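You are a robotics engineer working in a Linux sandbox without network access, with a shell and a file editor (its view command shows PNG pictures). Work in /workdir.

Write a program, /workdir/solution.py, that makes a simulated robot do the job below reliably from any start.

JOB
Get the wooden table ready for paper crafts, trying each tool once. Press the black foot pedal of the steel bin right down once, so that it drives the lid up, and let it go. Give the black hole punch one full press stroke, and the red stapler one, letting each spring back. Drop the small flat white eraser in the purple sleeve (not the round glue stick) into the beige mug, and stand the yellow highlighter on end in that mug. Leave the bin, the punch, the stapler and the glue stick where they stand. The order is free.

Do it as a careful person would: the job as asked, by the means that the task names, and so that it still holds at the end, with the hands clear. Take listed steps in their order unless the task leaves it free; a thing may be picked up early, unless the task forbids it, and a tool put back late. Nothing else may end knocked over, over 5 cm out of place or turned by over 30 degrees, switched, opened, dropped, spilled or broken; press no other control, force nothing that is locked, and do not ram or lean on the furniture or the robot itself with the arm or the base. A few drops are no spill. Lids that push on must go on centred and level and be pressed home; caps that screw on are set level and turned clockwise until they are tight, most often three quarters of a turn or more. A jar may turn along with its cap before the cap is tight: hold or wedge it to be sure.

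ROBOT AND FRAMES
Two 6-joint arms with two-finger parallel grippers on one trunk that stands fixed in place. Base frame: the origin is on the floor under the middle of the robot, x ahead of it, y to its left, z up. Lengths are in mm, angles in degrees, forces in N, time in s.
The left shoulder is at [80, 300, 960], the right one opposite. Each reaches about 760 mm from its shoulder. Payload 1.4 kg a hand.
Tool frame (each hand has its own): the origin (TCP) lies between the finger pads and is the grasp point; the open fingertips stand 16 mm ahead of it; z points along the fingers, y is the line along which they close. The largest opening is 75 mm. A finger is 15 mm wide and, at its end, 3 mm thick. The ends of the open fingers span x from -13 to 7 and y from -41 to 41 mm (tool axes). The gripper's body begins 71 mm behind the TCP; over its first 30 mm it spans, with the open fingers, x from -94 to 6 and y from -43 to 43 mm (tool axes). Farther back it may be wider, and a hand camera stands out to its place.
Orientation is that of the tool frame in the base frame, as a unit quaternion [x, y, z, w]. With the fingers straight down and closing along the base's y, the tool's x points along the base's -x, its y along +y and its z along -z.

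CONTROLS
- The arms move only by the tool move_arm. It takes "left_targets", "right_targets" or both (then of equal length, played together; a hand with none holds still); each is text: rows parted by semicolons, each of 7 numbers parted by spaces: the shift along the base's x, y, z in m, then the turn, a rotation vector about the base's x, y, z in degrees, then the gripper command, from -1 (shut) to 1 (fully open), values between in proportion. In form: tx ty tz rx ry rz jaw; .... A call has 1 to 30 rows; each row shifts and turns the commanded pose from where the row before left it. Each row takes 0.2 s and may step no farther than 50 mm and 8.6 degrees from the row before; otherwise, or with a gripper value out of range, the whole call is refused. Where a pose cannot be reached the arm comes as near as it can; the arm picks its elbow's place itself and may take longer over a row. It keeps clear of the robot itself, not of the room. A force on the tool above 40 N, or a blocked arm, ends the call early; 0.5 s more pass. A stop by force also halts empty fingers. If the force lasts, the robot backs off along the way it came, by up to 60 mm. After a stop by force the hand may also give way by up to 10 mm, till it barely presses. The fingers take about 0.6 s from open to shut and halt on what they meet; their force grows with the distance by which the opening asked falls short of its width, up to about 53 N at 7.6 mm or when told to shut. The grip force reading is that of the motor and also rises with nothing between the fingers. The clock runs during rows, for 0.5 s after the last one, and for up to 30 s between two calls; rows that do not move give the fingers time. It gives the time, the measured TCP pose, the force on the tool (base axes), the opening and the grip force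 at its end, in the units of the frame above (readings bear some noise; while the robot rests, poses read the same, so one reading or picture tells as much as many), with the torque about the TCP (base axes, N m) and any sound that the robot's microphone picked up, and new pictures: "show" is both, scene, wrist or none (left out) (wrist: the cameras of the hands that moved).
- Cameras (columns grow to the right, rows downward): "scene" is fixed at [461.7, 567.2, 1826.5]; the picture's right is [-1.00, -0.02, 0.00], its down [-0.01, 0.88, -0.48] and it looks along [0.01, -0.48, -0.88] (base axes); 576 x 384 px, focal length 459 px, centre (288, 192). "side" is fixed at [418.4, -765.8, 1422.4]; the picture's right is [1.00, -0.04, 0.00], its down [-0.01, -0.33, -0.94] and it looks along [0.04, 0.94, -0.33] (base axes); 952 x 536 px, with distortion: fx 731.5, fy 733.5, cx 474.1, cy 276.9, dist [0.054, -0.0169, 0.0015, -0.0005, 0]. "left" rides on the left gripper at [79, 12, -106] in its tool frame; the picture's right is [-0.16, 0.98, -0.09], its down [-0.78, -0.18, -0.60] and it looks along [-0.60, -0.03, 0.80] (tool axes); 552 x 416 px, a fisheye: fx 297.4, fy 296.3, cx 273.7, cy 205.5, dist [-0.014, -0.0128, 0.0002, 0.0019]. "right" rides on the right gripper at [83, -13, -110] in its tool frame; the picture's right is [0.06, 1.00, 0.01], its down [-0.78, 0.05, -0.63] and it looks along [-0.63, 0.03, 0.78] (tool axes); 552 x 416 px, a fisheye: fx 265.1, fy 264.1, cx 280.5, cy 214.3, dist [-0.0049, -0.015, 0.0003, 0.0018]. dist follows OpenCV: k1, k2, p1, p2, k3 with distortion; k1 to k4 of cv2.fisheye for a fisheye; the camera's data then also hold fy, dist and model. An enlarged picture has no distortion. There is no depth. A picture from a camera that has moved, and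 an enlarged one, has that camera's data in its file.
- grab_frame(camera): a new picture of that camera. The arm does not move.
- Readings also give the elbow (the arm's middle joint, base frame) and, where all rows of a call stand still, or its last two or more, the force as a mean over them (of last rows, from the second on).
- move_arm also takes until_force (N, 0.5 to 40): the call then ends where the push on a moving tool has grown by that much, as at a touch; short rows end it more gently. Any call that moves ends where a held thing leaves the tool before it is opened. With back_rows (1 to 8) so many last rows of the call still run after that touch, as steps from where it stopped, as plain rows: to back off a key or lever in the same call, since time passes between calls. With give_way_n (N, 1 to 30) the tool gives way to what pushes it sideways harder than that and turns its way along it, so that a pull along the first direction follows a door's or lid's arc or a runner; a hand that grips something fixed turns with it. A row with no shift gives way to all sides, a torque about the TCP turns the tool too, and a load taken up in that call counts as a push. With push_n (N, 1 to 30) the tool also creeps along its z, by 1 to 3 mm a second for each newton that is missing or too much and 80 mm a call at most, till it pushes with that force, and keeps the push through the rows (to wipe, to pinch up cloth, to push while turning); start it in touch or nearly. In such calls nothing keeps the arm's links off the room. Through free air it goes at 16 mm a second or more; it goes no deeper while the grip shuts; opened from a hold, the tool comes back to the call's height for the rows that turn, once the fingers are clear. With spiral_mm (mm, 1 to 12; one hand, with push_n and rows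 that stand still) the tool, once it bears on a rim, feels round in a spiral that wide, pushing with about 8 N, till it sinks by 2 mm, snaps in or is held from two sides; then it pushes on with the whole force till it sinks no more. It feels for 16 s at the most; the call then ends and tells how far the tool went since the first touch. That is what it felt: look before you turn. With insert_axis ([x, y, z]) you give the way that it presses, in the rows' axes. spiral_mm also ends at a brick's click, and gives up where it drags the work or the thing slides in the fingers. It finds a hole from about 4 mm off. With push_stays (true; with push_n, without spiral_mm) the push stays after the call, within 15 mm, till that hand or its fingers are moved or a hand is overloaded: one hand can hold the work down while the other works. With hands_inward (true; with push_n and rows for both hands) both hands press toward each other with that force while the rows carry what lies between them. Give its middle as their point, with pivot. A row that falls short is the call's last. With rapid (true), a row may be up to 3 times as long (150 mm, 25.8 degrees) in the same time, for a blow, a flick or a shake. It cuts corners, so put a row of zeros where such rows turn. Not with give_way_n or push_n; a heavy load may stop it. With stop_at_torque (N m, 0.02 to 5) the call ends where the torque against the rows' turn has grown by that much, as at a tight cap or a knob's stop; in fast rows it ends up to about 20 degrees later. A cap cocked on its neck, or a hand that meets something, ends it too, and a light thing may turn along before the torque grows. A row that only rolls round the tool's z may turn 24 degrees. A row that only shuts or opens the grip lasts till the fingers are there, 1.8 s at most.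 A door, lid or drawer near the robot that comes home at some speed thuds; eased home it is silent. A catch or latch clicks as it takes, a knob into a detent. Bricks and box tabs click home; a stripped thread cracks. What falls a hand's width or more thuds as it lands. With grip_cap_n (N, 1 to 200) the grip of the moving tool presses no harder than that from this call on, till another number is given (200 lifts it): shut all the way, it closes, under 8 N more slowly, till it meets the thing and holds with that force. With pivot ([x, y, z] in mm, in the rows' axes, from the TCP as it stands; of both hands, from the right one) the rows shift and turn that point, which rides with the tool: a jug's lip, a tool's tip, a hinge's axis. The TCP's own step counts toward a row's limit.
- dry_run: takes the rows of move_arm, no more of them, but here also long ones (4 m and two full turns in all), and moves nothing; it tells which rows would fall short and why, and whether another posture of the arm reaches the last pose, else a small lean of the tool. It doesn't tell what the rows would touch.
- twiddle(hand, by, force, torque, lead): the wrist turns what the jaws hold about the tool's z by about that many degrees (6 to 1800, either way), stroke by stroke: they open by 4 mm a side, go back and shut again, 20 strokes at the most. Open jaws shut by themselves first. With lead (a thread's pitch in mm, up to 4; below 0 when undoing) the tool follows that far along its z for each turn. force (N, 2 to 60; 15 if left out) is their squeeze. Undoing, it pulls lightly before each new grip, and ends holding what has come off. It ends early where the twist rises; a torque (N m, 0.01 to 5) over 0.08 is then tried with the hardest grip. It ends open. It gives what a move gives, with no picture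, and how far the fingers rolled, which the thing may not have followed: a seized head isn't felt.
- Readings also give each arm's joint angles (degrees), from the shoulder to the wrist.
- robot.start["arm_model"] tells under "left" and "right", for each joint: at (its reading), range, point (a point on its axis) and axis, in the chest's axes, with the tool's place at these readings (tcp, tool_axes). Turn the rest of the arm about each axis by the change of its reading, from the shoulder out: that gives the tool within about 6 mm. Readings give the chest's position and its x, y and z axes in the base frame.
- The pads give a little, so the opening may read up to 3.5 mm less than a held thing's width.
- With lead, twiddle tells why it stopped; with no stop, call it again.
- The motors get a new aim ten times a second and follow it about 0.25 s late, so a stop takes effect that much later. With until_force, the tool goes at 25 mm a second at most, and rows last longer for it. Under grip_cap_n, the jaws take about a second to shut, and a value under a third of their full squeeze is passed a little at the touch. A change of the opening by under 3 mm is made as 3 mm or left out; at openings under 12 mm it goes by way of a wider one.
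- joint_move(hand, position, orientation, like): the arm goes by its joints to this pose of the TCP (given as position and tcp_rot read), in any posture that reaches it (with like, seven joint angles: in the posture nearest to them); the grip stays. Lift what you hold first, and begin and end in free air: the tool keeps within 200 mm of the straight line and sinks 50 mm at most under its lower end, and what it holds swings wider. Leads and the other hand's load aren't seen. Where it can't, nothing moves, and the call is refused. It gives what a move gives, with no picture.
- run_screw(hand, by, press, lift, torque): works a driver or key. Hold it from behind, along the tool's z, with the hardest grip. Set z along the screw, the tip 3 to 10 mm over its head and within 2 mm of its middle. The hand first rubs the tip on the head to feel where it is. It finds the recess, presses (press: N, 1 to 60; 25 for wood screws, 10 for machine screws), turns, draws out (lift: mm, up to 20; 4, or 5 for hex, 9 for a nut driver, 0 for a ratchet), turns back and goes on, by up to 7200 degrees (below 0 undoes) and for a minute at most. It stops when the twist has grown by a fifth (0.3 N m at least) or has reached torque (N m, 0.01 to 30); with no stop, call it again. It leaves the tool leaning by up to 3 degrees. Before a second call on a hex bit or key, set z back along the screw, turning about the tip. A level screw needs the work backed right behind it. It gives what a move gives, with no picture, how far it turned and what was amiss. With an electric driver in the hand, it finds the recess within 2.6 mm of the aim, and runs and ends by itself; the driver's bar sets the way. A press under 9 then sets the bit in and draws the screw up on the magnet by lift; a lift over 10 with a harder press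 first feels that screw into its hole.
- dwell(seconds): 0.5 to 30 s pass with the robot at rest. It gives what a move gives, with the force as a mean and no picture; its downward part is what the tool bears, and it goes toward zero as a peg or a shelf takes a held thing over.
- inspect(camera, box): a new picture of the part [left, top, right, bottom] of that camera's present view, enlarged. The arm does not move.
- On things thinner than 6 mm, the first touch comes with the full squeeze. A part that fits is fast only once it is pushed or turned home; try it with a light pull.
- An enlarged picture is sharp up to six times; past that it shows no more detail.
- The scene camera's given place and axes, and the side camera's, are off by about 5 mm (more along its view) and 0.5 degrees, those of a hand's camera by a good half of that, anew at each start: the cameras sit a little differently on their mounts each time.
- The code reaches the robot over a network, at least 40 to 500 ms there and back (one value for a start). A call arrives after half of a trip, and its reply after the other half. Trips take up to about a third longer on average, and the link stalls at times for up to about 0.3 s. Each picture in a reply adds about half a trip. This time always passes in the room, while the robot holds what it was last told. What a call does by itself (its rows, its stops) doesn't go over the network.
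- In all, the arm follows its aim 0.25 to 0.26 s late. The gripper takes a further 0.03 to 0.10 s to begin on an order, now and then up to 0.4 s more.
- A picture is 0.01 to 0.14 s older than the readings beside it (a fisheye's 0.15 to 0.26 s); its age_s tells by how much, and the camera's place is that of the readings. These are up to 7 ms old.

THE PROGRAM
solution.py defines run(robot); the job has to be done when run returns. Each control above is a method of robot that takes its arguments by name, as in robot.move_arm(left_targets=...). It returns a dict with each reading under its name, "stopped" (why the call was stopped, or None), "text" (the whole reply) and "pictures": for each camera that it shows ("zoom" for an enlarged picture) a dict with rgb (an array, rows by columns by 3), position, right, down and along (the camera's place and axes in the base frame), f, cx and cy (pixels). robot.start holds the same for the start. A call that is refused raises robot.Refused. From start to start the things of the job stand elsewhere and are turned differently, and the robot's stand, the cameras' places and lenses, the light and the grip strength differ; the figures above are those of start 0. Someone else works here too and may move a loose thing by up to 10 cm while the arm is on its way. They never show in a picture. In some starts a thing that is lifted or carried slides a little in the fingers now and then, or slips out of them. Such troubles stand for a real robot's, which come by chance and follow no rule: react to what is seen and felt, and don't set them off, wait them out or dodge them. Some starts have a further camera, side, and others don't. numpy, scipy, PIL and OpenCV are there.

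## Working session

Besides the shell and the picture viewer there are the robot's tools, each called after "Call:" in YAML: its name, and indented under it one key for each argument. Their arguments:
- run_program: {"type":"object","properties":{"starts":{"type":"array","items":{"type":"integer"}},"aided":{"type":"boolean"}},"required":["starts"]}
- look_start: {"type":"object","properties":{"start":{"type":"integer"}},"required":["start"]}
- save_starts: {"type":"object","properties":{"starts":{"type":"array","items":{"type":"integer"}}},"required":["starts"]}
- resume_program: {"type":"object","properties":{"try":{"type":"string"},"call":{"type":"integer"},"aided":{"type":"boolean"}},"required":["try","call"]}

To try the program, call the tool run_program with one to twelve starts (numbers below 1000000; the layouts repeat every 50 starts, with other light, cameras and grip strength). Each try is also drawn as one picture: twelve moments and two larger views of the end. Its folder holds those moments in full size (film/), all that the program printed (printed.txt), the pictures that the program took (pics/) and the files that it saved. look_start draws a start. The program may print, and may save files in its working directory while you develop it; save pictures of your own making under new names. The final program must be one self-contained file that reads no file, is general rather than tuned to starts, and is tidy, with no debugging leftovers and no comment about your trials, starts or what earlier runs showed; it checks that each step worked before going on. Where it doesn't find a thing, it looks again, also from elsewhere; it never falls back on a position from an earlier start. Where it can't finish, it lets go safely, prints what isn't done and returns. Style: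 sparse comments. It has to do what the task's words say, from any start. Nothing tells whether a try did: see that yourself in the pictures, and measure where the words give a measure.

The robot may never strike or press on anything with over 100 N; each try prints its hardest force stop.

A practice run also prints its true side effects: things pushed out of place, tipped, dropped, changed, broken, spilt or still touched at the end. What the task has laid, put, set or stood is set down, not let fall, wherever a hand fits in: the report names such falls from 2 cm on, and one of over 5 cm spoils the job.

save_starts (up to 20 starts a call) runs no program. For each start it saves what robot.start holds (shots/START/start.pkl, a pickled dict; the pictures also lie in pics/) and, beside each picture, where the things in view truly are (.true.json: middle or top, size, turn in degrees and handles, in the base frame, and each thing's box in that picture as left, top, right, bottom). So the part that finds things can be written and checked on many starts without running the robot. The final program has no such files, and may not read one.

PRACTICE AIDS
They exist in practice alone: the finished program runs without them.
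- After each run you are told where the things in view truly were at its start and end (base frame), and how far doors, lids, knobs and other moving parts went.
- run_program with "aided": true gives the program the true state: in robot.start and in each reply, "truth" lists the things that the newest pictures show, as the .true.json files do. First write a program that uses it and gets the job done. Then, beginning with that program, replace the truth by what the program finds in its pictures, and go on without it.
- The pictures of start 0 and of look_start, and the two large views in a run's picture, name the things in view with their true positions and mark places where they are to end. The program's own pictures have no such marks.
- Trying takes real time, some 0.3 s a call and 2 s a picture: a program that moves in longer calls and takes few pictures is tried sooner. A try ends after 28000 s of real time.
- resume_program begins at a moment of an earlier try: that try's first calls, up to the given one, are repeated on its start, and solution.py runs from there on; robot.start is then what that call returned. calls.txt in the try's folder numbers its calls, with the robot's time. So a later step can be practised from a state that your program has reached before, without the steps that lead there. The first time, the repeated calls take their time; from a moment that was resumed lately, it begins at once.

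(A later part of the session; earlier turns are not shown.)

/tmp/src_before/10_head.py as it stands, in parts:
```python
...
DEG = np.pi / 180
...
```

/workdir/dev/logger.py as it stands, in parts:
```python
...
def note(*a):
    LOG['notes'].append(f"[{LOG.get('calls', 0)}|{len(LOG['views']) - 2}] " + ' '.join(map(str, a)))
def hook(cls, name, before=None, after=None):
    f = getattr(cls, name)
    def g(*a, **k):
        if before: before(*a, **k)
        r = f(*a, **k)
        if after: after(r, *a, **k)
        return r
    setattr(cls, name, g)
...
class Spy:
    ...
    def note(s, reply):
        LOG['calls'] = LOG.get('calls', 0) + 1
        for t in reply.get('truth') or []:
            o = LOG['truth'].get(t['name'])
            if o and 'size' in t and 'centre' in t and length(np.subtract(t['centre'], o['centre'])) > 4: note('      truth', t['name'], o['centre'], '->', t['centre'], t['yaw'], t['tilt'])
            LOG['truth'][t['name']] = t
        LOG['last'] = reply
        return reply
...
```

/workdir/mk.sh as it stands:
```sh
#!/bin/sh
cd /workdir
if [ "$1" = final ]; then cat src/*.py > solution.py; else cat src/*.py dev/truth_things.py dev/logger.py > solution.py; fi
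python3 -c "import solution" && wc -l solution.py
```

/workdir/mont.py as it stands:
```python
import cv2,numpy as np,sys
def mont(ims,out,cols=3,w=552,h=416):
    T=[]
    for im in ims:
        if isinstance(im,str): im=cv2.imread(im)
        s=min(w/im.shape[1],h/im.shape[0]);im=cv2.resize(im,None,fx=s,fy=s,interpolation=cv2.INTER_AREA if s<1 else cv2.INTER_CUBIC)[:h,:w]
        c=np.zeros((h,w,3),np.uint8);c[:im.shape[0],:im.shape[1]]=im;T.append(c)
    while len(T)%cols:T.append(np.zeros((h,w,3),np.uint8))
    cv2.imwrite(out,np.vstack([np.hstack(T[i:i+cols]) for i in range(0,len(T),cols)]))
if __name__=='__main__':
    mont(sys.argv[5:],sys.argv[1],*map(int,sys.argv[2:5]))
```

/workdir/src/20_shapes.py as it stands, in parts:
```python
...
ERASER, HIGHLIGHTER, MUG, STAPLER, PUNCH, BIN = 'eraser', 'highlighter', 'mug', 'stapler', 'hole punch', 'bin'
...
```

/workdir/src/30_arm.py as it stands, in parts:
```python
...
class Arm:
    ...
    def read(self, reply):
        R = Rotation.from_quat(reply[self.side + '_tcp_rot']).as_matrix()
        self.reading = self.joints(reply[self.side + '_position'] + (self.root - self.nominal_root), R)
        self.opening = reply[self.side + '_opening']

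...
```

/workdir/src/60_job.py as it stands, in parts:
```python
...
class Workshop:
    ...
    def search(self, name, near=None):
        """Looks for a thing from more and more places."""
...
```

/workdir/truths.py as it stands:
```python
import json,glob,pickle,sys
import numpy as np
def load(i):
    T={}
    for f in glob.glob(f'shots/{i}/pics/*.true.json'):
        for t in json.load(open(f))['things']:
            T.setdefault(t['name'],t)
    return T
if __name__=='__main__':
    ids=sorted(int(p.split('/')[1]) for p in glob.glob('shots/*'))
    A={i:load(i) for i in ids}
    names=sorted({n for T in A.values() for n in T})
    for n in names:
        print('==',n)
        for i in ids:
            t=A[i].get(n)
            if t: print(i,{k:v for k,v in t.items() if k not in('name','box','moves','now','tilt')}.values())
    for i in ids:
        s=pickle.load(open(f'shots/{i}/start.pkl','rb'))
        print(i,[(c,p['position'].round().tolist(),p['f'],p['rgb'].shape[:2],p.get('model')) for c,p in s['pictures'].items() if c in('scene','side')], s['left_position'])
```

```bash
cd /workdir && for r in 024_start159 025_start168 025_start171 026_start178 026_start181 026_start182 028_start220; do echo == $r; grep 'on floor' runs/$r/notes.txt | cut -c1-100; tac runs/$r/notes.txt | sed '/plan mug/q' | tac | sed -E 's/ +/ /g' | cut -c1-170; python3 - <<E
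import pickle
T=pickle.load(open('runs/$r/log.pkl','rb'))['truth']
print({k:(T[k].get('centre') or T[k].get('top'),T[k].get('yaw')) for k in ('cart mug','eraser','highlighter') if k in T})
E
done; python3 dev/sum.py runs/02[4-9]_* runs/030_* 2>/dev/null | grep -E 'lean(89|90)' | cut -c1-14
```

```text
== 024_start159
[109|25] on floor [ 4.9 -3.7  0. ] true [  7.5  -4.1 354. ] eye [-23.8  26.2 320.2]
[127|30] plan mug left cost 32 tilt 68 bank 8 20 True [-16.3 28.2 83.8 9.5 44.6 -15.2]
[129|32] in hand highlighter [43.2 0. 29.3] 20 -> [42.4 0. 30.4] 21 true [42.6 0.9 31.2]
[130|32] truth highlighter [615.0, 257.0, 1091.0] -> [620.0, 262.0, 980.0] -58.0 86
[130|32] at [-1.6 -0.5 10.7] rot 1 lag 1 aimz 4 open 15.9 [4.9, -2.7, 1.5] 
[131|32] truth highlighter [620.0, 262.0, 980.0] -> [620.0, 264.0, 971.0] -59.0 86
[131|32] at [-0.4 -0. 1.7] rot 1 lag 1 aimz 2 open 15.9 [3.3, -1.8, 1.0] 
[134|34] truth highlighter [620.0, 264.0, 971.0] -> [621.0, 260.0, 969.0] -64.0 85
[134|34] at [-0.5 0. 1.7] rot 1 lag 1 aimz 2 open 32.9 [3.3, -1.4, 1.2] 
[135|34] truth highlighter [621.0, 260.0, 969.0] -> [606.0, 246.0, 959.0] -108.0 115
[138|35] shows highlighter True
{'cart mug': ([606.0, 246.0, 908.0], 66.0), 'eraser': ([613.0, 242.0, 914.0], -6.0), 'highlighter': ([606.0, 246.0, 959.0], -108.0)}
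== 025_start168
[110|24] on floor [  8.6  -3.9 160. ] true [ 10.1  -4.2 161. ] eye [ -1.   27.  291.1]
[127|29] plan mug left cost 34 tilt 62 bank 5 30 True [-29.2 20.6 87.1 20.9 40.1 -21.1]
[129|31] in hand highlighter [39.8 0. 35.3] 30 -> [38.9 0. 36.3] 32 true [38.3 -2.8 35.9]
[130|31] truth highlighter [548.0, 130.0, 1097.0] -> [560.0, 142.0, 987.0] 78.0 91
[130|31] at [2.2 1.5 9.7] rot 1 lag 1 aimz 5 open 15.0 [4.9, -3.4, 1.2] 
[131|31] truth highlighter [560.0, 142.0, 987.0] -> [560.0, 145.0, 977.0] 77.0 91
[131|31] at [-0.2 -0.1 -0.5] rot 1 lag 1 aimz 6 open 15.0 [4.1, -3.7, 2.4] 
[135|34] truth highlighter [560.0, 145.0, 977.0] -> [556.0, 139.0, 976.0] 72.0 94
[135|34] at [ 0.3 -0.2 -1. ] rot 1 lag 1 aimz 6 open 33.0 [-1.3, 0.3, -1.2] 
[136|34] truth highlighter [556.0, 139.0, 976.0] -> [539.0, 133.0, 966.0] 46.0 123
[139|35] shows highlighter True
{'cart mug': ([541.0, 131.0, 915.0], -112.0), 'eraser': ([550.0, 127.0, 921.0], 161.0), 'highlighter': ([539.0, 133.0, 966.0], 46.0)}
== 025_start171
[115|24] on floor [  4.   -1.8 180. ] true [  3.5  -1.7 175. ] eye [ 22.9   9.3 302. ]
[129|29] plan mug left cost 45 tilt 76 bank 7 10 True [-43.5 13.5 110.2 -7.6 57.2 -15.5]
[131|31] in hand highlighter [45.3 0. 18.2] 10 -> [45.3 0. 18.2] 10 true [48.2 -2. 22.2]
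[132|31] truth highlighter [495.0, 78.0, 1084.0] -> [500.0, 91.0, 978.0] 129.0 88
[132|31] at [-1.7 -0.3 19.2] rot 0 lag 0 aimz -4 open 15.1 [-0.8, -1.3, 1.7] 
[133|31] truth highlighter [500.0, 91.0, 978.0] -> [502.0, 91.0, 963.0] 129.0 88
[133|31] at [ 0.3 -0.3 3.5] rot 1 lag 1 aimz -8 open 15.1 [-4.4, 3.1, 2.2] 
[137|34] truth highlighter [502.0, 91.0, 963.0] -> [483.0, 73.0, 952.0] 75.0 130
[137|34] at [ 0.3 -0.1 3.4] rot 1 lag 1 aimz -8 open 33.0 [-1.8, 0.1, 2.2] 
[141|35] shows highlighter True
{'cart mug': ([484.0, 72.0, 901.0], 4.0), 'eraser': ([487.0, 71.0, 907.0], 175.0), 'highlighter': ([482.0, 73.0, 952.0], 75.0)}
== 026_start178
[109|25] on floor [  0.1  -2.  350. ] true [  1.7  -1.6 354. ] eye [-50.6 -67.1 278.2]
[147|36] plan mug left cost 15 tilt 73 bank 0 20 True [-20.7 24.1 91.6 11.2 60.5 -33.1]
[149|38] in hand highlighter [43.2 0. 24.5] 20 -> [43.2 0. 24.5] 20 true [46.1 0.6 26.3]
[150|38] truth highlighter [565.0, 251.0, 1081.0] -> [574.0, 255.0, 976.0] 49.0 93
[150|38] at [-2.1 -0.4 15.4] rot 0 lag 0 aimz -1 open 14.8 [1.9, -2.3, 1.0] 
[151|38] truth highlighter [574.0, 255.0, 976.0] -> [581.0, 254.0, 976.0] 20.0 94
[151|38] at [ 1.9 -2.2 14.3] rot 2 lag 2 aimz -15 open 14.8 [2.0, -0.7, 3.7] 
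[152|38] at [ 1.8 -1.3 14.2] rot 3 lag 3 aimz -15 open 14.8 [2.7, -3.7, 4.7] 
[153|38] at [ 1.3 -0.4 14. ] rot 3 lag 3 aimz -15 open 14.8 [-0.8, -1.1, 3.1] 
[156|40] truth highlighter [580.0, 256.0, 976.0] -> [559.0, 254.0, 956.0] 16.0 125
[156|40] at [ 1.6 -1.5 15.4] rot 4 lag 4 aimz -16 open 33.1 [1.0, -0.3, -0.2] 
[157|40] truth highlighter [559.0, 254.0, 956.0] -> [562.0, 244.0, 954.0] 29.0 118
[160|41] shows highlighter True
{'cart mug': ([562.0, 244.0, 903.0], 17.0), 'eraser': ([565.0, 243.0, 909.0], -7.0), 'highlighter': ([562.0, 244.0, 954.0], 29.0)}
== 026_start181
[109|24] on floor [ 5.4 -3.7  0. ] true [ 7.  -4.8  0. ] eye [-84.2  18.1 281.9]
[126|30] plan mug left cost 38 tilt 76 bank 7 10 True [-25.8 32.2 87.6 -11.5 40.7 -5.3]
[128|32] in hand highlighter [45.3 0. 19.1] 10 -> [44.8 0. 20.2] 12 true [44. 0.8 20. ]
[129|32] truth highlighter [631.0, 140.0, 1083.0] -> [636.0, 147.0, 980.0] 123.0 84
[129|32] at [-0.7 -0.5 19.4] rot 0 lag 0 aimz -5 open 15.0 [-0.1, -1.9, 2.9] 
[130|32] truth highlighter [636.0, 147.0, 980.0] -> [634.0, 149.0, 962.0] 124.0 84
[130|32] at [-2.1 1. 1.6] rot 0 lag 0 aimz -6 open 15.0 [0.5, -0.6, 2.0] 
[131|32] at [-1.3 1.3 -1. ] rot 0 lag 0 aimz -4 open 15.0 [-6.2, 2.9, 0.1] 
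[132|32] at [ 0.8 -0.2 -1. ] rot 0 lag 0 aimz -4 open 15.0 [-5.4, 1.6, -0.1] 
[136|35] truth highlighter [637.0, 148.0, 960.0] -> [625.0, 121.0, 953.0] 77.0 84
[136|35] at [-0.1 -1.3 -0.6] rot 0 lag 0 aimz -4 open 33.0 [0.0, 0.1, -0.1] 
[140|36] shows highlighter True
{'cart mug': ([622.0, 131.0, 898.0], 23.0), 'eraser': ([629.0, 126.0, 904.0], 0.0), 'highlighter': ([625.0, 121.0, 953.0], 77.0)}
== 026_start182
[109|23] on floor [  5.6   1.  170. ] true [  6.8   0.9 169. ] eye [-10.3  23.3 330.3]
[170|42] plan mug left cost 35 tilt 68 bank -8 20 True [ 4.4 22.7 96.2 -2.2 -34.2 7.7]
[172|44] in hand highlighter [43.2 0. 24.5] 20 -> [42.6 0. 25.6] 21 true [44.7 -1.9 25.8]
[173|44] truth highlighter [607.0, 250.0, 1076.0] -> [611.0, 244.0, 973.0] 53.0 84
[173|44] at [ 2.2 1. 17.7] rot 1 lag 1 aimz -3 open 15.8 [5.8, 0.6, 1.5] 
[174|44] truth highlighter [611.0, 244.0, 973.0] -> [611.0, 241.0, 960.0] 55.0 84
[174|44] at [-0. 0.3 3.9] rot 1 lag 1 aimz -7 open 15.8 [0.8, 1.4, 2.1] 
[177|46] truth highlighter [611.0, 241.0, 960.0] -> [615.0, 244.0, 957.0] 48.0 80
[177|46] at [-0.1 0.1 3.4] rot 1 lag 1 aimz -6 open 33.1 [-0.9, 0.2, 1.2] 
[178|46] truth highlighter [615.0, 244.0, 957.0] -> [597.0, 259.0, 947.0] 77.0 114
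[181|47] shows highlighter True
{'cart mug': ([601.0, 258.0, 895.0], 75.0), 'eraser': ([608.0, 259.0, 901.0], 169.0), 'highlighter': ([597.0, 259.0, 947.0], 77.0)}
== 028_start220
[106|25] on floor [ -1.9  -4.6 260. ] true [  2.7  11.4 358. ] eye [ -81.6 -103.9  253.2]
[129|35] plan mug left cost 16 tilt 75 bank -2 17 True [ 0.2 46.1 64.4 -5.5 -0.7 -1.9]
[131|37] in hand highlighter [44.4 0. 22.2] 17 -> [43.9 0. 23.4] 18 true [53.1 -8.5 30.8]
[132|37] truth highlighter [742.0, 288.0, 1079.0] -> [756.0, 289.0, 965.0] -57.0 87
[132|37] at [ 0.4 -1. 11.7] rot 1 lag 1 aimz 3 open 15.7 [8.4, -0.3, 1.7] 
[133|37] at [-1.9 0.3 10.9] rot 1 lag 1 aimz -8 open 15.7 [3.4, 0.5, 2.4] 
[134|37] at [-1.5 -0.3 10.9] rot 2 lag 2 aimz -8 open 15.7 [6.7, -0.9, 3.3] 
[135|37] at [-1. 0.1 10.8] rot 2 lag 2 aimz -8 open 15.7 [12.1, -0.1, 2.7] 
[139|40] truth highlighter [756.0, 289.0, 965.0] -> [753.0, 293.0, 964.0] -58.0 85
[139|40] at [ 0.1 -0.5 8.7] rot 1 lag 1 aimz -6 open 32.6 [5.5, -0.1, 0.8] 
[140|40] truth highlighter [753.0, 293.0, 964.0] -> [727.0, 292.0, 955.0] -20.0 56
[143|41] shows highlighter True
{'cart mug': ([728.0, 297.0, 903.0], -172.0), 'eraser': ([731.0, 308.0, 914.0], -2.0), 'highlighter': ([727.0, 292.0, 955.0], -20.0)}
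026_start179 b
029_start230 h
029_start236 {
```

```bash
cd /workdir && python3 - <<'E'
import pickle
T=pickle.load(open('runs/024_start159/log.pkl','rb'))['truth']
for k in ('highlighter','cart mug','eraser'): print(T[k])
E
cat dev/truth_things.py; cat dev/lab.py; python3 - <<'E'
import glob,re,pickle,numpy as np
for p in sorted(glob.glob('/workdir/runs/02[1-8]_*')+glob.glob('/workdir/runs/030_*')):
    try:
        N=open(p+'/notes.txt').read().split('\n');T=pickle.load(open(p+'/log.pkl','rb'))['truth']
        i=max(i for i,l in enumerate(N) if 'plan mug' in l)
        m=re.search(r'cost (\d+) tilt (\d+) bank (-?\d+) (-?\d+)',N[i]);c,t,b,a=map(int,m.groups())
        at=[l for l in N[i:] if '  at [' in l and float(re.search(r'open ([\d.]+)',l)[1])<20][-1]
        z=float(re.search(r'at \[(.*?)\]',at)[1].split()[2])
        h=T['highlighter']['centre'];mg=T['cart mug']['top']
        print(f"{p[-3:]} L{np.hypot(90-a-t,b):.0f} z{z:.0f} -> {h[2]-mg[2]:.0f}/{np.ptp(T['highlighter']['foot_top_z']):.0f} r{np.hypot(h[0]-mg[0],h[1]-mg[1]):.0f}",end=' | ')
    except Exception as e: pass
E
```

```text
{'name': 'highlighter', 'centre': [606.0, 246.0, 959.0], 'size': [122.0, 17.0, 17.0], 'yaw': -108.0, 'tilt': 115, 'foot_top_z': [905.0, 1014.0]}
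{'name': 'cart mug', 'top': [606.0, 246.0, 908.0], 'size': [69.0, 69.0], 'yaw': 66.0}
{'name': 'eraser', 'centre': [613.0, 242.0, 914.0], 'size': [62.0, 22.0, 12.0], 'yaw': -6.0, 'tilt': 0, 'foot_top_z': [908.0, 920.0]}
def true_things(T):
    S = {s.name: s for s in SHAPES[::-1]}; W = {}
    z = T['stapler arm']['pivot'][2] - 24 if 'stapler' not in T else T['stapler']['foot_top_z'][0]
    for n in (ERASER, HIGHLIGHTER):
        if n in T: W[n] = Thing(S[n], [*T[n]['centre'][:2], T[n]['yaw'] * DEG, 1])
    if 'mug' in T:
        y = T['mug']['yaw'] * DEG; W[MUG] = Thing(S[MUG], [*(T['mug']['centre'] - 18.5 * turn(2, y)[:, 0])[:2], y, 1])
    elif 'cart mug' in T:
        t = T['cart mug']; W[MUG] = Thing(S[MUG], [*t.get('top', t.get('centre'))[:2], t['yaw'] * DEG, 1])
    for n, k, px, hx in ((STAPLER, 'stapler arm', -59, 40), (PUNCH, 'hole punch lever', -27, 35), (BIN, 'trash can pedal', None, 153)):
        if k in T:
            h = np.array(T[k]['handles'][0]); d = (h - T[k]['pivot'])[:2]; s = length(d) / (hx - px) if px else 1
            a = np.cross(T[k]['axis'], UP)[:2]; d = unit(a * np.sign(a @ d))
            W[n] = Thing(S[n], [*(h[:2] - hx * s * d), np.arctan2(d[1], d[0]), s])
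    if GLUE in T:
        t = T[GLUE]; W[GLUE] = Thing([s for s in SHAPES if s.name == GLUE][int(np.ptp(t['foot_top_z']) < 50)], [*t['centre'][:2], t['yaw'] * DEG, 1])
    return W, z
import os;os.environ['OMP_NUM_THREADS']=os.environ['OPENBLAS_NUM_THREADS']='1'
import sys,glob,pickle,time,types;sys.path[:0]=['.','dev']
for _f in sorted(glob.glob('src/*.py')): exec(compile(open(_f).read(),_f,'exec'))
cv2.setNumThreads(1)
from mont import mont
from truths import load
np.set_printoptions(precision=1,suppress=True,linewidth=190)
exec(open('dev/truth_things.py').read())
def rebuild(path,upto=None):
    L=pickle.load(open(path+'/log.pkl','rb'));r=types.SimpleNamespace(start=L['start'])
    arms=[Arm(r,s) for s in('left','right')];sc=Scene(arms)
    if L['views'][0][0]=='left': L['views']=L['views'][2:]
    for a in arms: sc.add_view(a.side,L['start']['pictures'][a.side])
    sc.forget_views()
    for e in L['views'][:upto]: feed(sc,e)
    return sc,L
def feed(sc,e):
    cam,pic,st=e[:3]
    for a,(q,o) in zip(sc.arms,st): a.reading,a.opening=q,o
    pic=dict(pic);pic['rgb']=cv2.imdecode(pic['rgb'],1);v=sc.add_view(cam,pic);v.rgb=pic['rgb'];return v
def draw(sc,v,things=None,k=1):
    im=cv2.resize(v.rgb[...,::-1],None,fx=k,fy=k,interpolation=cv2.INTER_CUBIC)
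    m=cv2.resize(np.isnan(v.blind).astype(np.uint8),None,fx=k,fy=k)>0;im[m]=im[m]//2+np.uint8([60,0,0])
    for t in things or sc.things.values():
        if not sc.in_view(v,t): continue
        o=v.outline(t.shape,*t.frame(sc.table));c=v.contrast(o,sc.blind_to(v,t),3)[0]
        for u,cc in zip(v.project(o.points),c):
            if np.isfinite(cc): cv2.circle(im,tuple(((u+.5)*k-.5).round().astype(int).tolist()),k-1,(0,255,0) if cc>.5 else (255,0,255),-1)
    return im
def errors(sc,T):
    W,z=true_things(T);o=[f'z{sc.table-z:+.0f}']
    for n in NEEDED+[GLUE,NAPKINS]:
        t=sc.things.get(n)
        if t is None: o.append(n[:4]+':NONE');continue
        vd=[sc.verdict(v,t) for v in sc.views];s=f'+{vd.count(1)}'+(f'-{vd.count(-1)}' if -1 in vd else '')
        if n in W:
            d=t.place-W[n].place;a=(d[2]/DEG+180)%360-180
            o.append(f'{n[:4]}{s}({d[0]:.0f},{d[1]:.0f},{a:.0f})'+('!!' if length(d[:2])>15 or abs(a)>8 and n!=GLUE else ''))
        else: o.append(n[:4]+s)
    return ' '.join(o)
def replay(path,upto):
    sc,L=rebuild(path,0);V=L['views'];n=max(i for i,v in enumerate(V) if not v[5])+1
    for e in V[:n]: feed(sc,e)
    for k in NEEDED+[GLUE,NAPKINS]: sc.find(k)
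    sc.fit(sc.views,sc.things.values())
    for e in V[n:upto]:
        for k in list(sc.things):
            if k not in e[5]: del sc.things[k]
        for k in e[5]:
            if k not in sc.things: sc.find(k)
        if e[4]==0: sc.forget_views()
        v=feed(sc,e);sc.fit([v],sc.things.values())
    return sc,L
def crop(sc,v,t,r=60,out=300):
    c=v.project(t.point(sc.table,z=t.shape.spots[0].z));h=r/v.grain(t.point(sc.table));k=out/2/h
    M=np.array([[k,0,out/2-k*c[0]],[0,k,out/2-k*c[1]]]);im=cv2.warpAffine(np.ascontiguousarray(v.rgb[...,::-1]),M,(out,out),flags=cv2.INTER_CUBIC)
    o=v.outline(t.shape,*t.frame(sc.table));bl=sc.blind_to(v,t);cc=v.contrast(o,bl,3)[0]
    for u,x in zip(v.project(o.points),cc):
        cv2.circle(im,tuple((M@np.r_[u,1]).round().astype(int).tolist()),1,(255,0,0) if not np.isfinite(x) else (0,255,0) if x>.5 else (255,0,255),-1)
    g=grade(cc[o.parts==0]);cv2.putText(im,f'{v.station[0]} {g[0]:.2f} {g[1]:.2f} {grade(cc)[1]:.2f} v{sc.verdict(v,t)} {sc.verdict(v,t,8)}',(3,14),0,.45,(0,255,255),1)
    return im
119 L1 z2 -> 61/122 r20 | 121 L3 z-1 -> 61/122 r23 | 123 L8 z-1 -> 51/105 r3 | 124 L1 z0 -> 61/122 r23 | 125 L6 z12 -> 70/124 r30 | 127 L1 z2 -> 61/122 r16 | 128 L3 z1 -> 61/122 r32 | 129 L2 z-2 -> 51/106 r6 | 131 L11 z1 -> 61/122 r34 | t63 L2 z2 -> 51/109 r3 | t51 L0 z-8 -> 61/122 r14 | t53 L0 z-0 -> 61/123 r13 | t62 L6 z0 -> 61/123 r23 | t64 L3 z3 -> 51/108 r1 | t70 L2 z-0 -> 61/122 r25 | t80 L3 z-0 -> 58/120 r23 | t82 L0 z-3 -> 61/123 r20 | t83 L6 z0 -> 54/114 r7 | t84 L3 z1 -> 61/122 r25 | t85 L5 z-0 -> 61/122 r34 | t86 L3 z0 -> 58/116 r19 | t87 L2 z2 -> 61/122 r13 | 100 L6 z3 -> 61/122 r19 | 123 L0 z0 -> 61/122 r9 | 129 L0 z5 -> 61/123 r21 | t63 L3 z15 -> 70/122 r29 | t64 L2 z4 -> 61/122 r29 | t80 L2 z3 -> 61/122 r19 | t83 L3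 z3 -> 61/122 r25 | t86 L2 z1 -> 61/123 r13 | 151 L2 z3 -> 61/122 r14 | 152 L3 z7 -> 61/123 r23 | 154 L3 z6 -> 61/122 r13 | 155 L6 z6 -> 61/123 r28 | 156 L3 z1 -> 61/123 r23 | 157 L2 z-0 -> 61/123 r16 | 158 L3 z2 -> 61/122 r18 | 159 L8 z2 -> 51/109 r0 | 160 L1 z0 -> 61/122 r23 | 161 L3 z-1 -> 61/123 r18 | 162 L5 z9 -> 61/124 r30 | 163 L3 z3 -> 61/122 r24 | 165 L1 z4 -> 61/122 r8 | 166 L1 z2 -> 61/123 r19 | 167 L2 z4 -> 61/122 r31 | 168 L5 z-0 -> 51/109 r3 | 169 L2 z0 -> 61/122 r24 | 171 L8 z4 -> 51/105 r2 | 172 L1 z2 -> 61/122 r23 | 174 L1 z2 -> 61/122 r18 | 175 L2 z5 -> 61/122 r18 | 176 L0 z2 -> 61/122 r8 | 177 L3 z2 -> 61/122 r29 | 207 L3 z2 -> 61/123 r24 | 159 L0 z3 -> 61/122 r3 | 168 L2 z-2 -> 61/122 r23 | 171 L3 z4 -> 61/122 r24 | 175 L6 z2 -> 61/122 r22 | 178 L3 z14 -> 51/109 r0 | 179 L75 z-5 -> 3/19 r234 | 181 L8 z-1 -> 55/115 r10 | 182 L8 z4 -> 52/109 r4 | 183 L3 z1 -> 61/122 r26 | 184 L2 z-0 -> 61/122 r24 | 185 L1 z5 -> 61/122 r20 | 187 L2 z-0 -> 61/122 r10 | 123 L2 z4 -> 61/122 r23 | 129 L2 z4 -> 61/123 r23 | 159 L2 z6 -> 61/122 r14 | 165 L2 z7 -> 61/122 r24 | 167 L0 z11 -> 61/122 r4 | 179 L2 z6 -> 61/123 r16 | 200 L6 z3 -> 61/122 r21 | 203 L0 z-0 -> 61/123 r7 | 205 L3 z1 -> 61/123 r25 | 208 L3 z3 -> 61/122 r14 | 210 L2 z5 -> 61/122 r24 | 213 L2 z3 -> 61/122 r24 | 214 L5 z5 -> 61/122 r20 | 220 L3 z11 -> 52/110 r5 | 223 L2 z5 -> 61/122 r17 | 229 L2 z3 -> 61/123 r10 | 230 L5 z6 -> 61/122 r19 | 236 L2 z6 -> 61/123 r13 | 251 L2 z4 -> 61/122 r16 | 252 L6 z18 -> 69/123 r29 | 254 L3 z-1 -> 61/122 r20 | 256 L5 z2 -> 61/123 r23 | 261 L3 z6 -> 61/123 r16 | 262 L5 z6 -> 61/123 r18 | 266 L6 z0 -> 61/123 r23 | 269 L6 z2 -> 61/122 r21 | 272 L5 z4 -> 61/122 r22 | 274 L3 z13 -> 68/122 r28 | 277 L3 z1 -> 61/122 r23 | 283 L6 z4 -> 61/122 r19 | 
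```

```bash
cd /workdir && cat >> dev/logger.py <<'E'
def _letgo(s, p, into=None):
    if into and p.hold.name == HIGHLIGHTER:
        up = -p.turns @ p.hold.axis; end = p.hold.middle + 61 * p.hold.axis
        note('STAND lean', up[-1, :2] / DEG, 'at top', up[0, :2] / DEG, 'foot', p.offsets[-1] + p.turns[-1] @ end, 'closing', p.turns[-1][:, 1], 'mug', p.thing.place[:2], 'holds', round(p.hold.angle / DEG), round(s.held.hold.angle / DEG))
hook(Workshop, 'let_go', _letgo)
E
sed -i "s/t\['yaw'\], t\['tilt'\])/t['yaw'], t['tilt'], t['foot_top_z'])/; s/o\['centre'\])) > 4:/o['centre'])) > 1.5:/" dev/logger.py && ./mk.sh
```

```text
1578 solution.py
```

Call:
run_program:
  starts: [402,410,333,372]
  aided: true

```text
start 402: the program ran to its end; ended at 204 s after 145 calls; force stops 0; side effects: none; picture: runs/036_start402/film.png
truly, at the start (base frame, mm): trash can pedal middle [552.0, -68.0, 933.0], turned to -0.0 degrees (shut 0.0, open 6.0); hole punch lever middle [646.0, 112.0, 951.0], turned to -0.0 degrees (shut 0.0, open 16.0); stapler arm middle [498.0, 34.0, 935.0], turned to -0.0 degrees (shut 0.0, open 9.0); eraser middle [437.0, 174.0, 899.0], turned 145.0 degrees; cart mug top [532.0, 236.0, 899.0], turned 24.0 degrees; highlighter middle [501.0, 410.0, 902.0], turned 166.0 degrees; mug middle [549.0, 243.0, 944.0], turned 24.0 degrees; stapler middle [497.0, 35.0, 910.0], turned -75.0 degrees; trash can middle [665.0, -166.0, 1066.0], turned -131.0 degrees; hole punch middle [654.0, 105.0, 913.0], turned -129.0 degrees
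truly, at the end (base frame, mm): trash can pedal middle [552.0, -68.0, 933.0], turned to -0.0 degrees (shut 0.0, open 6.0); hole punch lever middle [646.0, 112.0, 951.0], turned to -0.0 degrees (shut 0.0, open 16.0); stapler arm middle [498.0, 34.0, 935.0], turned to -0.0 degrees (shut 0.0, open 9.0); eraser middle [528.0, 234.0, 904.0], turned 160.0 degrees; cart mug top [532.0, 236.0, 899.0], turned 24.0 degrees; highlighter middle [545.0, 254.0, 960.0], turned 28.0 degrees; mug middle [549.0, 243.0, 944.0], turned 24.0 degrees; stapler middle [497.0, 35.0, 910.0], turned -75.0 degrees; trash can middle [665.0, -166.0, 1066.0], turned -131.0 degrees; hole punch middle [654.0, 105.0, 913.0], turned -129.0 degrees
truly, parts that move: trash can pedal turns from 0 (shut) to 6 (open) degrees: -0 at the start, -0 to 6.5 on the way, -0 at the end; hole punch lever turns from 0 (shut) to 16 (open) degrees: -0 at the start, -0 to 16 on the way, -0 at the end; stapler arm turns from 0 (shut) to 9 (open) degrees: -0 at the start, -0 to 9 on the way, -0 at the end; trash can lid turns from 0 (shut) to 94 (open) degrees: -0 at the start, -0 to 25.5 on the way, -0 at the end
Done.

start 410: the program ran to its end; ended at 217 s after 143 calls; force stops 0; side effects: none; picture: runs/036_start410/film.png
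truly, at the start (base frame, mm): trash can pedal middle [485.0, -244.0, 933.0], turned to -0.0 degrees (shut 0.0, open 6.0); hole punch lever middle [670.0, 75.0, 949.0], turned to -0.0 degrees (shut 0.0, open 16.0); stapler arm middle [523.0, 13.0, 935.0], turned to -0.0 degrees (shut 0.0, open 9.0); eraser middle [480.0, 143.0, 900.0], turned 32.0 degrees; cart mug top [588.0, 216.0, 899.0], turned -18.0 degrees; highlighter middle [524.0, 468.0, 903.0], turned -7.0 degrees; mug middle [605.0, 211.0, 944.0], turned -18.0 degrees; trash can middle [635.0, -242.0, 1067.0], turned -89.0 degrees; stapler middle [523.0, 14.0, 910.0], turned -67.0 degrees; hole punch middle [676.0, 83.0, 912.0], turned -37.0 degrees
truly, at the end (base frame, mm): trash can pedal middle [485.0, -244.0, 933.0], turned to -0.0 degrees (shut 0.0, open 6.0); hole punch lever middle [670.0, 75.0, 949.0], turned to -0.0 degrees (shut 0.0, open 16.0); stapler arm middle [523.0, 13.0, 935.0], turned to -0.0 degrees (shut 0.0, open 9.0); eraser middle [589.0, 214.0, 905.0], turned -9.0 degrees; cart mug top [588.0, 216.0, 899.0], turned -18.0 degrees; highlighter middle [579.0, 217.0, 954.0], turned 34.0 degrees; mug middle [605.0, 211.0, 944.0], turned -18.0 degrees; trash can middle [635.0, -242.0, 1067.0], turned -89.0 degrees; trash can lid middle [634.0, -242.0, 1257.0], turned to -0.0 degrees (shut 0.0, open 94.0); stapler middle [523.0, 14.0, 910.0], turned -67.0 degrees
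truly, parts that move: trash can pedal turns from 0 (shut) to 6 (open) degrees: -0 at the start, -0 to 6.5 on the way, -0 at the end; hole punch lever turns from 0 (shut) to 16 (open) degrees: -0 at the start, -0 to 16 on the way, -0 at the end; stapler arm turns from 0 (shut) to 9 (open) degrees: -0 at the start, -0 to 9 on the way, -0 at the end; trash can lid turns from 0 (shut) to 94 (open) degrees: -0 at the start, -0 to 23.2 on the way, -0 at the end
Done.

start 333: the program ran to its end; ended at 230 s after 145 calls; force stops 0; side effects: none; picture: runs/036_start333/film.png
truly, at the start (base frame, mm): trash can pedal middle [569.0, -222.0, 939.0], turned to -0.0 degrees (shut 0.0, open 6.0); hole punch lever middle [638.0, -1.0, 954.0], turned to -0.0 degrees (shut 0.0, open 16.0); stapler arm middle [495.0, -68.0, 939.0], turned to -0.0 degrees (shut 0.0, open 9.0); eraser middle [435.0, 66.0, 906.0], turned -87.0 degrees; cart mug top [542.0, 220.0, 905.0], turned 43.0 degrees; highlighter middle [489.0, 351.0, 909.0], turned -30.0 degrees; stapler middle [495.0, -67.0, 915.0], turned -97.0 degrees; mug middle [555.0, 233.0, 950.0], turned 43.0 degrees; trash can middle [677.0, -327.0, 1073.0], turned -134.0 degrees; hole punch middle [647.0, 3.0, 918.0], turned -67.0 degrees
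truly, at the end (base frame, mm): trash can pedal middle [569.0, -222.0, 939.0], turned to -0.0 degrees (shut 0.0, open 6.0); hole punch lever middle [638.0, -1.0, 954.0], turned to -0.0 degrees (shut 0.0, open 16.0); stapler arm middle [495.0, -68.0, 939.0], turned to -0.0 degrees (shut 0.0, open 9.0); eraser middle [544.0, 217.0, 911.0], turned 9.0 degrees; cart mug top [542.0, 220.0, 905.0], turned 43.0 degrees; highlighter middle [527.0, 238.0, 966.0], turned -53.0 degrees; mug middle [555.0, 233.0, 950.0], turned 43.0 degrees; stapler middle [495.0, -67.0, 915.0], turned -97.0 degrees; trash can middle [677.0, -327.0, 1073.0], turned -134.0 degrees; trash can lid middle [676.0, -326.0, 1263.0], turned to -0.0 degrees (shut 0.0, open 94.0)
truly, parts that move: trash can pedal turns from 0 (shut) to 6 (open) degrees: -0 at the start, -0 to 6.5 on the way, -0 at the end; hole punch lever turns from 0 (shut) to 16 (open) degrees: -0 at the start, -0 to 16 on the way, -0 at the end; stapler arm turns from 0 (shut) to 9 (open) degrees: -0 at the start, -0 to 9 on the way, -0 at the end; trash can lid turns from 0 (shut) to 94 (open) degrees: -0 at the start, -0 to 28.1 on the way, -0 at the end
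Done.

start 372: the program ran to its end; ended at 455 s after 265 calls; force stops 0; side effects: cart mug was pushed out of place; highlighter is still touched; picture: runs/036_start372/film.png
truly, at the start (base frame, mm): trash can pedal middle [551.0, -278.0, 933.0], turned to -0.0 degrees (shut 0.0, open 6.0); hole punch lever middle [737.0, -51.0, 950.0], turned to -0.0 degrees (shut 0.0, open 16.0); stapler arm middle [588.0, -80.0, 938.0], turned to -0.0 degrees (shut 0.0, open 9.0); eraser middle [548.0, 45.0, 900.0], turned 129.0 degrees; cart mug top [618.0, 180.0, 899.0], turned -4.0 degrees; highlighter middle [718.0, 308.0, 903.0], turned -16.0 degrees; mug middle [636.0, 178.0, 944.0], turned -4.0 degrees; stapler middle [589.0, -79.0, 911.0], turned -147.0 degrees; trash can middle [692.0, -330.0, 1066.0], turned -110.0 degrees; hole punch middle [746.0, -47.0, 912.0], turned -71.0 degrees
truly, at the end (base frame, mm): trash can pedal middle [551.0, -278.0, 933.0], turned to -0.0 degrees (shut 0.0, open 6.0); hole punch lever middle [737.0, -50.0, 950.0], turned to -0.0 degrees (shut 0.0, open 16.0); stapler arm middle [588.0, -80.0, 938.0], turned to -0.0 degrees (shut 0.0, open 9.0); cart mug top [571.0, 144.0, 899.0], turned -27.0 degrees; highlighter middle [676.0, 386.0, 982.0], turned -51.0 degrees; mug middle [587.0, 135.0, 944.0], turned -27.0 degrees; stapler middle [589.0, -79.0, 911.0], turned -147.0 degrees; glue stick middle [888.0, 107.0, 940.0], turned 79.0 degrees; trash can middle [692.0, -330.0, 1066.0], turned -110.0 degrees
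truly, parts that move: trash can pedal turns from 0 (shut) to 6 (open) degrees: -0 at the start, -0 to 6.5 on the way, -0 at the end; hole punch lever turns from 0 (shut) to 16 (open) degrees: -0 at the start, -0 to 16 on the way, -0 at the end; stapler arm turns from 0 (shut) to 9 (open) degrees: -0 at the start, -0 to 9 on the way, -0 at the end; trash can lid turns from 0 (shut) to 94 (open) degrees: -0 at the start, -0 to 20 on the way, -0 at the end
the highlighter is not in the hand
the left arm stopped in row 7 (left hand): the held thing left the tool; the commanded pose is now the measured one
the highlighter did not go into the mug
the mug is not to be seen
the mug is not to be seen
Traceback (most recent call last):
  File "solution.py", line 1030, in lay
    cost += self.deliver(other, holds[2]).cost
            ~~~~~~~~~~~~^^^^^^^^^^^^^^^^^
  File "solution.py", line 1044, in deliver
    return self.drop(arm, hold) if hold.name == ERASER else self.stand(arm, hold)
                                                            ~~~~~~~~~~^^^^^^^^^^^
  File "solution.py", line 1076, in stand
    mug = self.scene.things[MUG].point(self.scene.table)
          ~~~~~~~~~~~~~~~~~^^^^^
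KeyError: 'mug'
```

```bash
cd /workdir && cat > dev/stand.sh <<'E'
for r in "$@"; do echo == $r; grep 'on floor' $r/notes.txt | cut -c1-80; tac $r/notes.txt | sed '/plan mug/q' | tac | sed -E 's/ +/ /g; s/truth highlighter \[[^]]*\] ->/T/; s/\.0,/,/g' | cut -c1-170; done
E
sh dev/stand.sh runs/036_*
```

```text
== runs/036_start333
[115|23] on floor [ 1.4 -2.6 10. ] true [ 2.5 -3.4  9. ] eye [-24.4  39.7 288.9]
[132|28] plan mug left cost 28 tilt 57 bank -0 30 True [ 3.6 10.1 98.9 25.3 -39.1 31.6]
[134|30] in hand highlighter [39.8 0. 32.1] 30 -> [39. 0. 33.1] 32 true [38.4 0.2 32.2]
[134|30] STAND lean [ 2. -2.] at top [ 2. -2.] foot [-16. 20. 5.4] closing [ 0.7 0.7 -0. ] mug [542.5 218.9] holds 30 30
[135|30] T [528, 236, 975.0] 146.0 89 [913, 1036.0]
[135|30] at [ 1.2 -0.2 8.7] rot 1 lag 1 aimz 6 open 15.2 [6.7, 0.8, 2.0] 
[136|30] T [528, 236, 967.0] 141.0 89 [905, 1028.0]
[136|30] at [1. 0.2 0.5] rot 1 lag 1 aimz 6 open 15.2 [8.1, 0.9, 2.6] 
[140|33] T [526, 238, 966.0] -52.0 91 [905, 1028.0]
[140|33] at [0.3 0.1 0. ] rot 1 lag 1 aimz 6 open 32.9 [0.9, 0.2, -1.3] 
[144|34] shows highlighter True
== runs/036_start372
[107|23] on floor [ -2.4  -2.9 170. ] true [ -3.5  -1.3 167. ] eye [-43.6  33.5 
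[196|49] plan mug left cost 23 tilt 73 bank 1 20 True [-23.2 32.2 83.3 2.1 50.1 -21. ]
[198|51] in hand highlighter [43.2 0. 27.5] 20 -> [43.9 0. 26.3] 18 true [45.8 -1.6 27.9]
[198|51] STAND lean [-2. -2.] at top [-2. -2.] foot [12. 20. 5.4] closing [-0.5 0.9 0. ] mug [618.4 179.9] holds 20 20
[199|51] T [675, 303, 906.0] -63.0 77 [892, 920.0]
[200|51] truth eraser [614, 178, 905.0] -> [567, 145, 905.0] 145.0 0 [899, 911.0]
[200|51] T [616, 177, 906.0] -61.0 71 [891, 921.0]
[200|51] truth mug [636, 178, 944.0] -> [586, 137, 944.0] -27.0 0 [894, 994.0]
[201|51] T [618, 175, 902.0] -63.0 69 [891, 914.0]
[202|51] T [626, 172, 902.0] -65.0 70 [891, 914.0]
[203|51] T [632, 172, 902.0] -66.0 69 [891, 914.0]
[203|51] truth mug [586, 137, 944.0] -> [587, 135, 944.0] -27.0 0 [894, 994.0]
[207|54] T [650, 305, 1000.0] -67.0 71 [973, 1027.0]
[207|54] TROUBLE the highlighter did not go into the mug
[208|54] T [651, 305, 1006.0] -67.0 71 [979, 1033.0]
[212|57] find mug False 
[217|60] find mug False 
[220|61] find mug False 
[221|61] T [638, 367, 988.0] -56.0 64 [949, 1028.0]
[223|62] find mug False 
[224|62] T [671, 460, 1000.0] -41.0 66 [952, 1047.0]
[226|63] find mug False 
[229|64] find mug False 
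[230|64] T [676, 443, 1002.0] -43.0 67 [954, 1050.0]
[232|65] find mug False 
[233|65] T [678, 444, 1007.0] -43.0 68 [958, 1055.0]
[235|66] find mug False 
[235|66] TROUBLE the mug is not to be seen
[236|66] T [680, 437, 1001.0] -44.0 67 [953, 1049.0]
[237|66] T [681, 437, 999.0] -43.0 67 [951, 1047.0]
[240|69] find mug False 
[240|69] find mug False 
[245|72] find mug False 
[248|73] find mug False 
[250|73] T [679, 436, 984.0] -42.0 65 [936, 1031.0]
[251|74] find mug False 
[252|74] T [679, 436, 981.0] -42.0 65 [933, 1029.0]
[256|77] find mug False 
[259|78] find mug False 
[260|78] T [675, 386, 985.0] -51.0 66 [938, 1033.0]
[262|79] find mug False 
[263|79] T [675, 386, 982.0] -51.0 66 [934, 1030.0]
[265|80] find mug False 
[265|80] TROUBLE the mug is not to be seen
[265|80] LAY
[265|80] Traceback (most recent call last):
 File "solution.py", line 1569, in run
 try: _run(Spy(robot))
 ~~~~^^^^^^^^^^^^
 File "solution.py", line 1469, in run
 attempt(robot, 2, shop.lay_down)
 ~~~~~~~^^^^^^^^^^^^^^^^^^^^^^^^^
 File "solution.py", line 1454, in attempt
 step(*arguments)
 ~~~~^^^^^^^^^^^^
 File "solution.py", line 1503, in g
 r = f(*a, **k)
 File "solution.py", line 1401, in lay_down
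 plan = self.planner.lay(self.held.arm, self.held.hold)
 File "solution.py", line 1030, in lay
 cost += self.deliver(other, holds[2]).cost
 ~~~~~~~~~~~~^^^^^^^^^^^^^^^^^
 File "solution.py", line 1044, in deliver
 return self.drop(arm, hold) if hold.name == ERASER else self.stand(arm, hold)
 ~~~~~~~~~~^^^^^^^^^^^
 File "solution.py", line 1076, in stand
 mug = self.scene.things[MUG].point(self.scene.table)
 ~~~~~~~~~~~~~~~~~^^^^^
KeyError: 'mug'

== runs/036_start402
[110|24] on floor [ -5.6  -2.3 160. ] true [ -4.1  -1.5 160. ] eye [-19.3 -39.7 
[131|33] plan mug left cost 25 tilt 56 bank 1 36 True [-20.5 36.7 57. 73.6 54.8 -73.4]
[133|35] in hand highlighter [36.1 0. 37.2] 36 -> [35.2 0. 38.1] 38 true [37.5 0.2 39.1]
[133|35] STAND lean [-0. -2.] at top [-14.7 0. ] foot [ 8. 20. 5.3] closing [-0.9 0.5 0. ] mug [531.9 236.1] holds 36 36
[134|35] T [537, 252, 975.0] -134.0 92 [914, 1037.0]
[134|35] at [-4.8 2.7 16.7] rot 2 lag 0 aimz -2 open 16.0 [-6.2, 3.6, -3.2] 
[135|35] T [545, 252, 963.0] -145.0 93 [901, 1024.0]
[135|35] at [ 2.1 -1.3 4.4] rot 2 lag 1 aimz -6 open 16.0 [-1.9, 0.4, 0.2] 
[136|35] T [543, 252, 960.0] -135.0 92 [898, 1021.0]
[136|35] at [ 0.9 -0.3 1.4] rot 2 lag 0 aimz -3 open 16.0 [6.9, -5.1, 5.2] 
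[140|38] T [545, 254, 960.0] -135.0 91 [899, 1021.0]
[140|38] at [ 0.9 -0.6 1. ] rot 2 lag 0 aimz -3 open 33.0 [3.2, -2.4, 1.6] 
[144|39] shows highlighter True
== runs/036_start410
[113|27] on floor [  0.   0. 350.] true [  1.6  -1.7 351. ] eye [-68.  -69.5 272
[128|32] plan mug left cost 23 tilt 60 bank 6 30 True [-12.4 14.4 99. 7.4 13.5 -1.6]
[130|34] in hand highlighter [39.8 0. 33.2] 30 -> [39.8 0. 33.2] 30 true [49. -1.7 40.8]
[130|34] STAND lean [-0. -5.5] at top [-0. -5.5] foot [ 4. 20. 5.8] closing [0. 1. 0.1] mug [588.4 217.1] holds 30 30
[131|34] T [602, 226, 972.0] 44.0 88 [910, 1034.0]
[131|34] at [ 6.9 0.3 23.5] rot 2 lag 2 aimz -9 open 15.1 [5.8, -2.3, 4.3] 
[132|34] at [ 5.1 -0.4 21.5] rot 5 lag 5 aimz -30 open 14.8 [5, -3.1, 5.4] 
[133|34] at [ 3.9 -0.3 21.4] rot 6 lag 6 aimz -30 open 14.7 [4.7, -3.1, 3.9] 
[134|34] truth eraser [590, 215, 905.0] -> [590, 216, 907.0] -9.0 11 [899, 915.0]
[134|34] T [599, 228, 972.0] 19.0 88 [910, 1034.0]
[134|34] at [-1.3 0.3 21. ] rot 6 lag 6 aimz -30 open 14.7 [3.9, -2, 4.1] 
[138|37] T [579, 217, 954.0] 34.0 66 [896, 1011.0]
[138|37] at [-11.7 -0.9 4.9] rot 2 lag 2 aimz -14 open 32.7 [0.2, -1.3, 0.9] 
[142|37] truth eraser [590, 216, 907.0] -> [589, 214, 905.0] -9.0 0 [899, 911.0]
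[142|38] shows highlighter True
```

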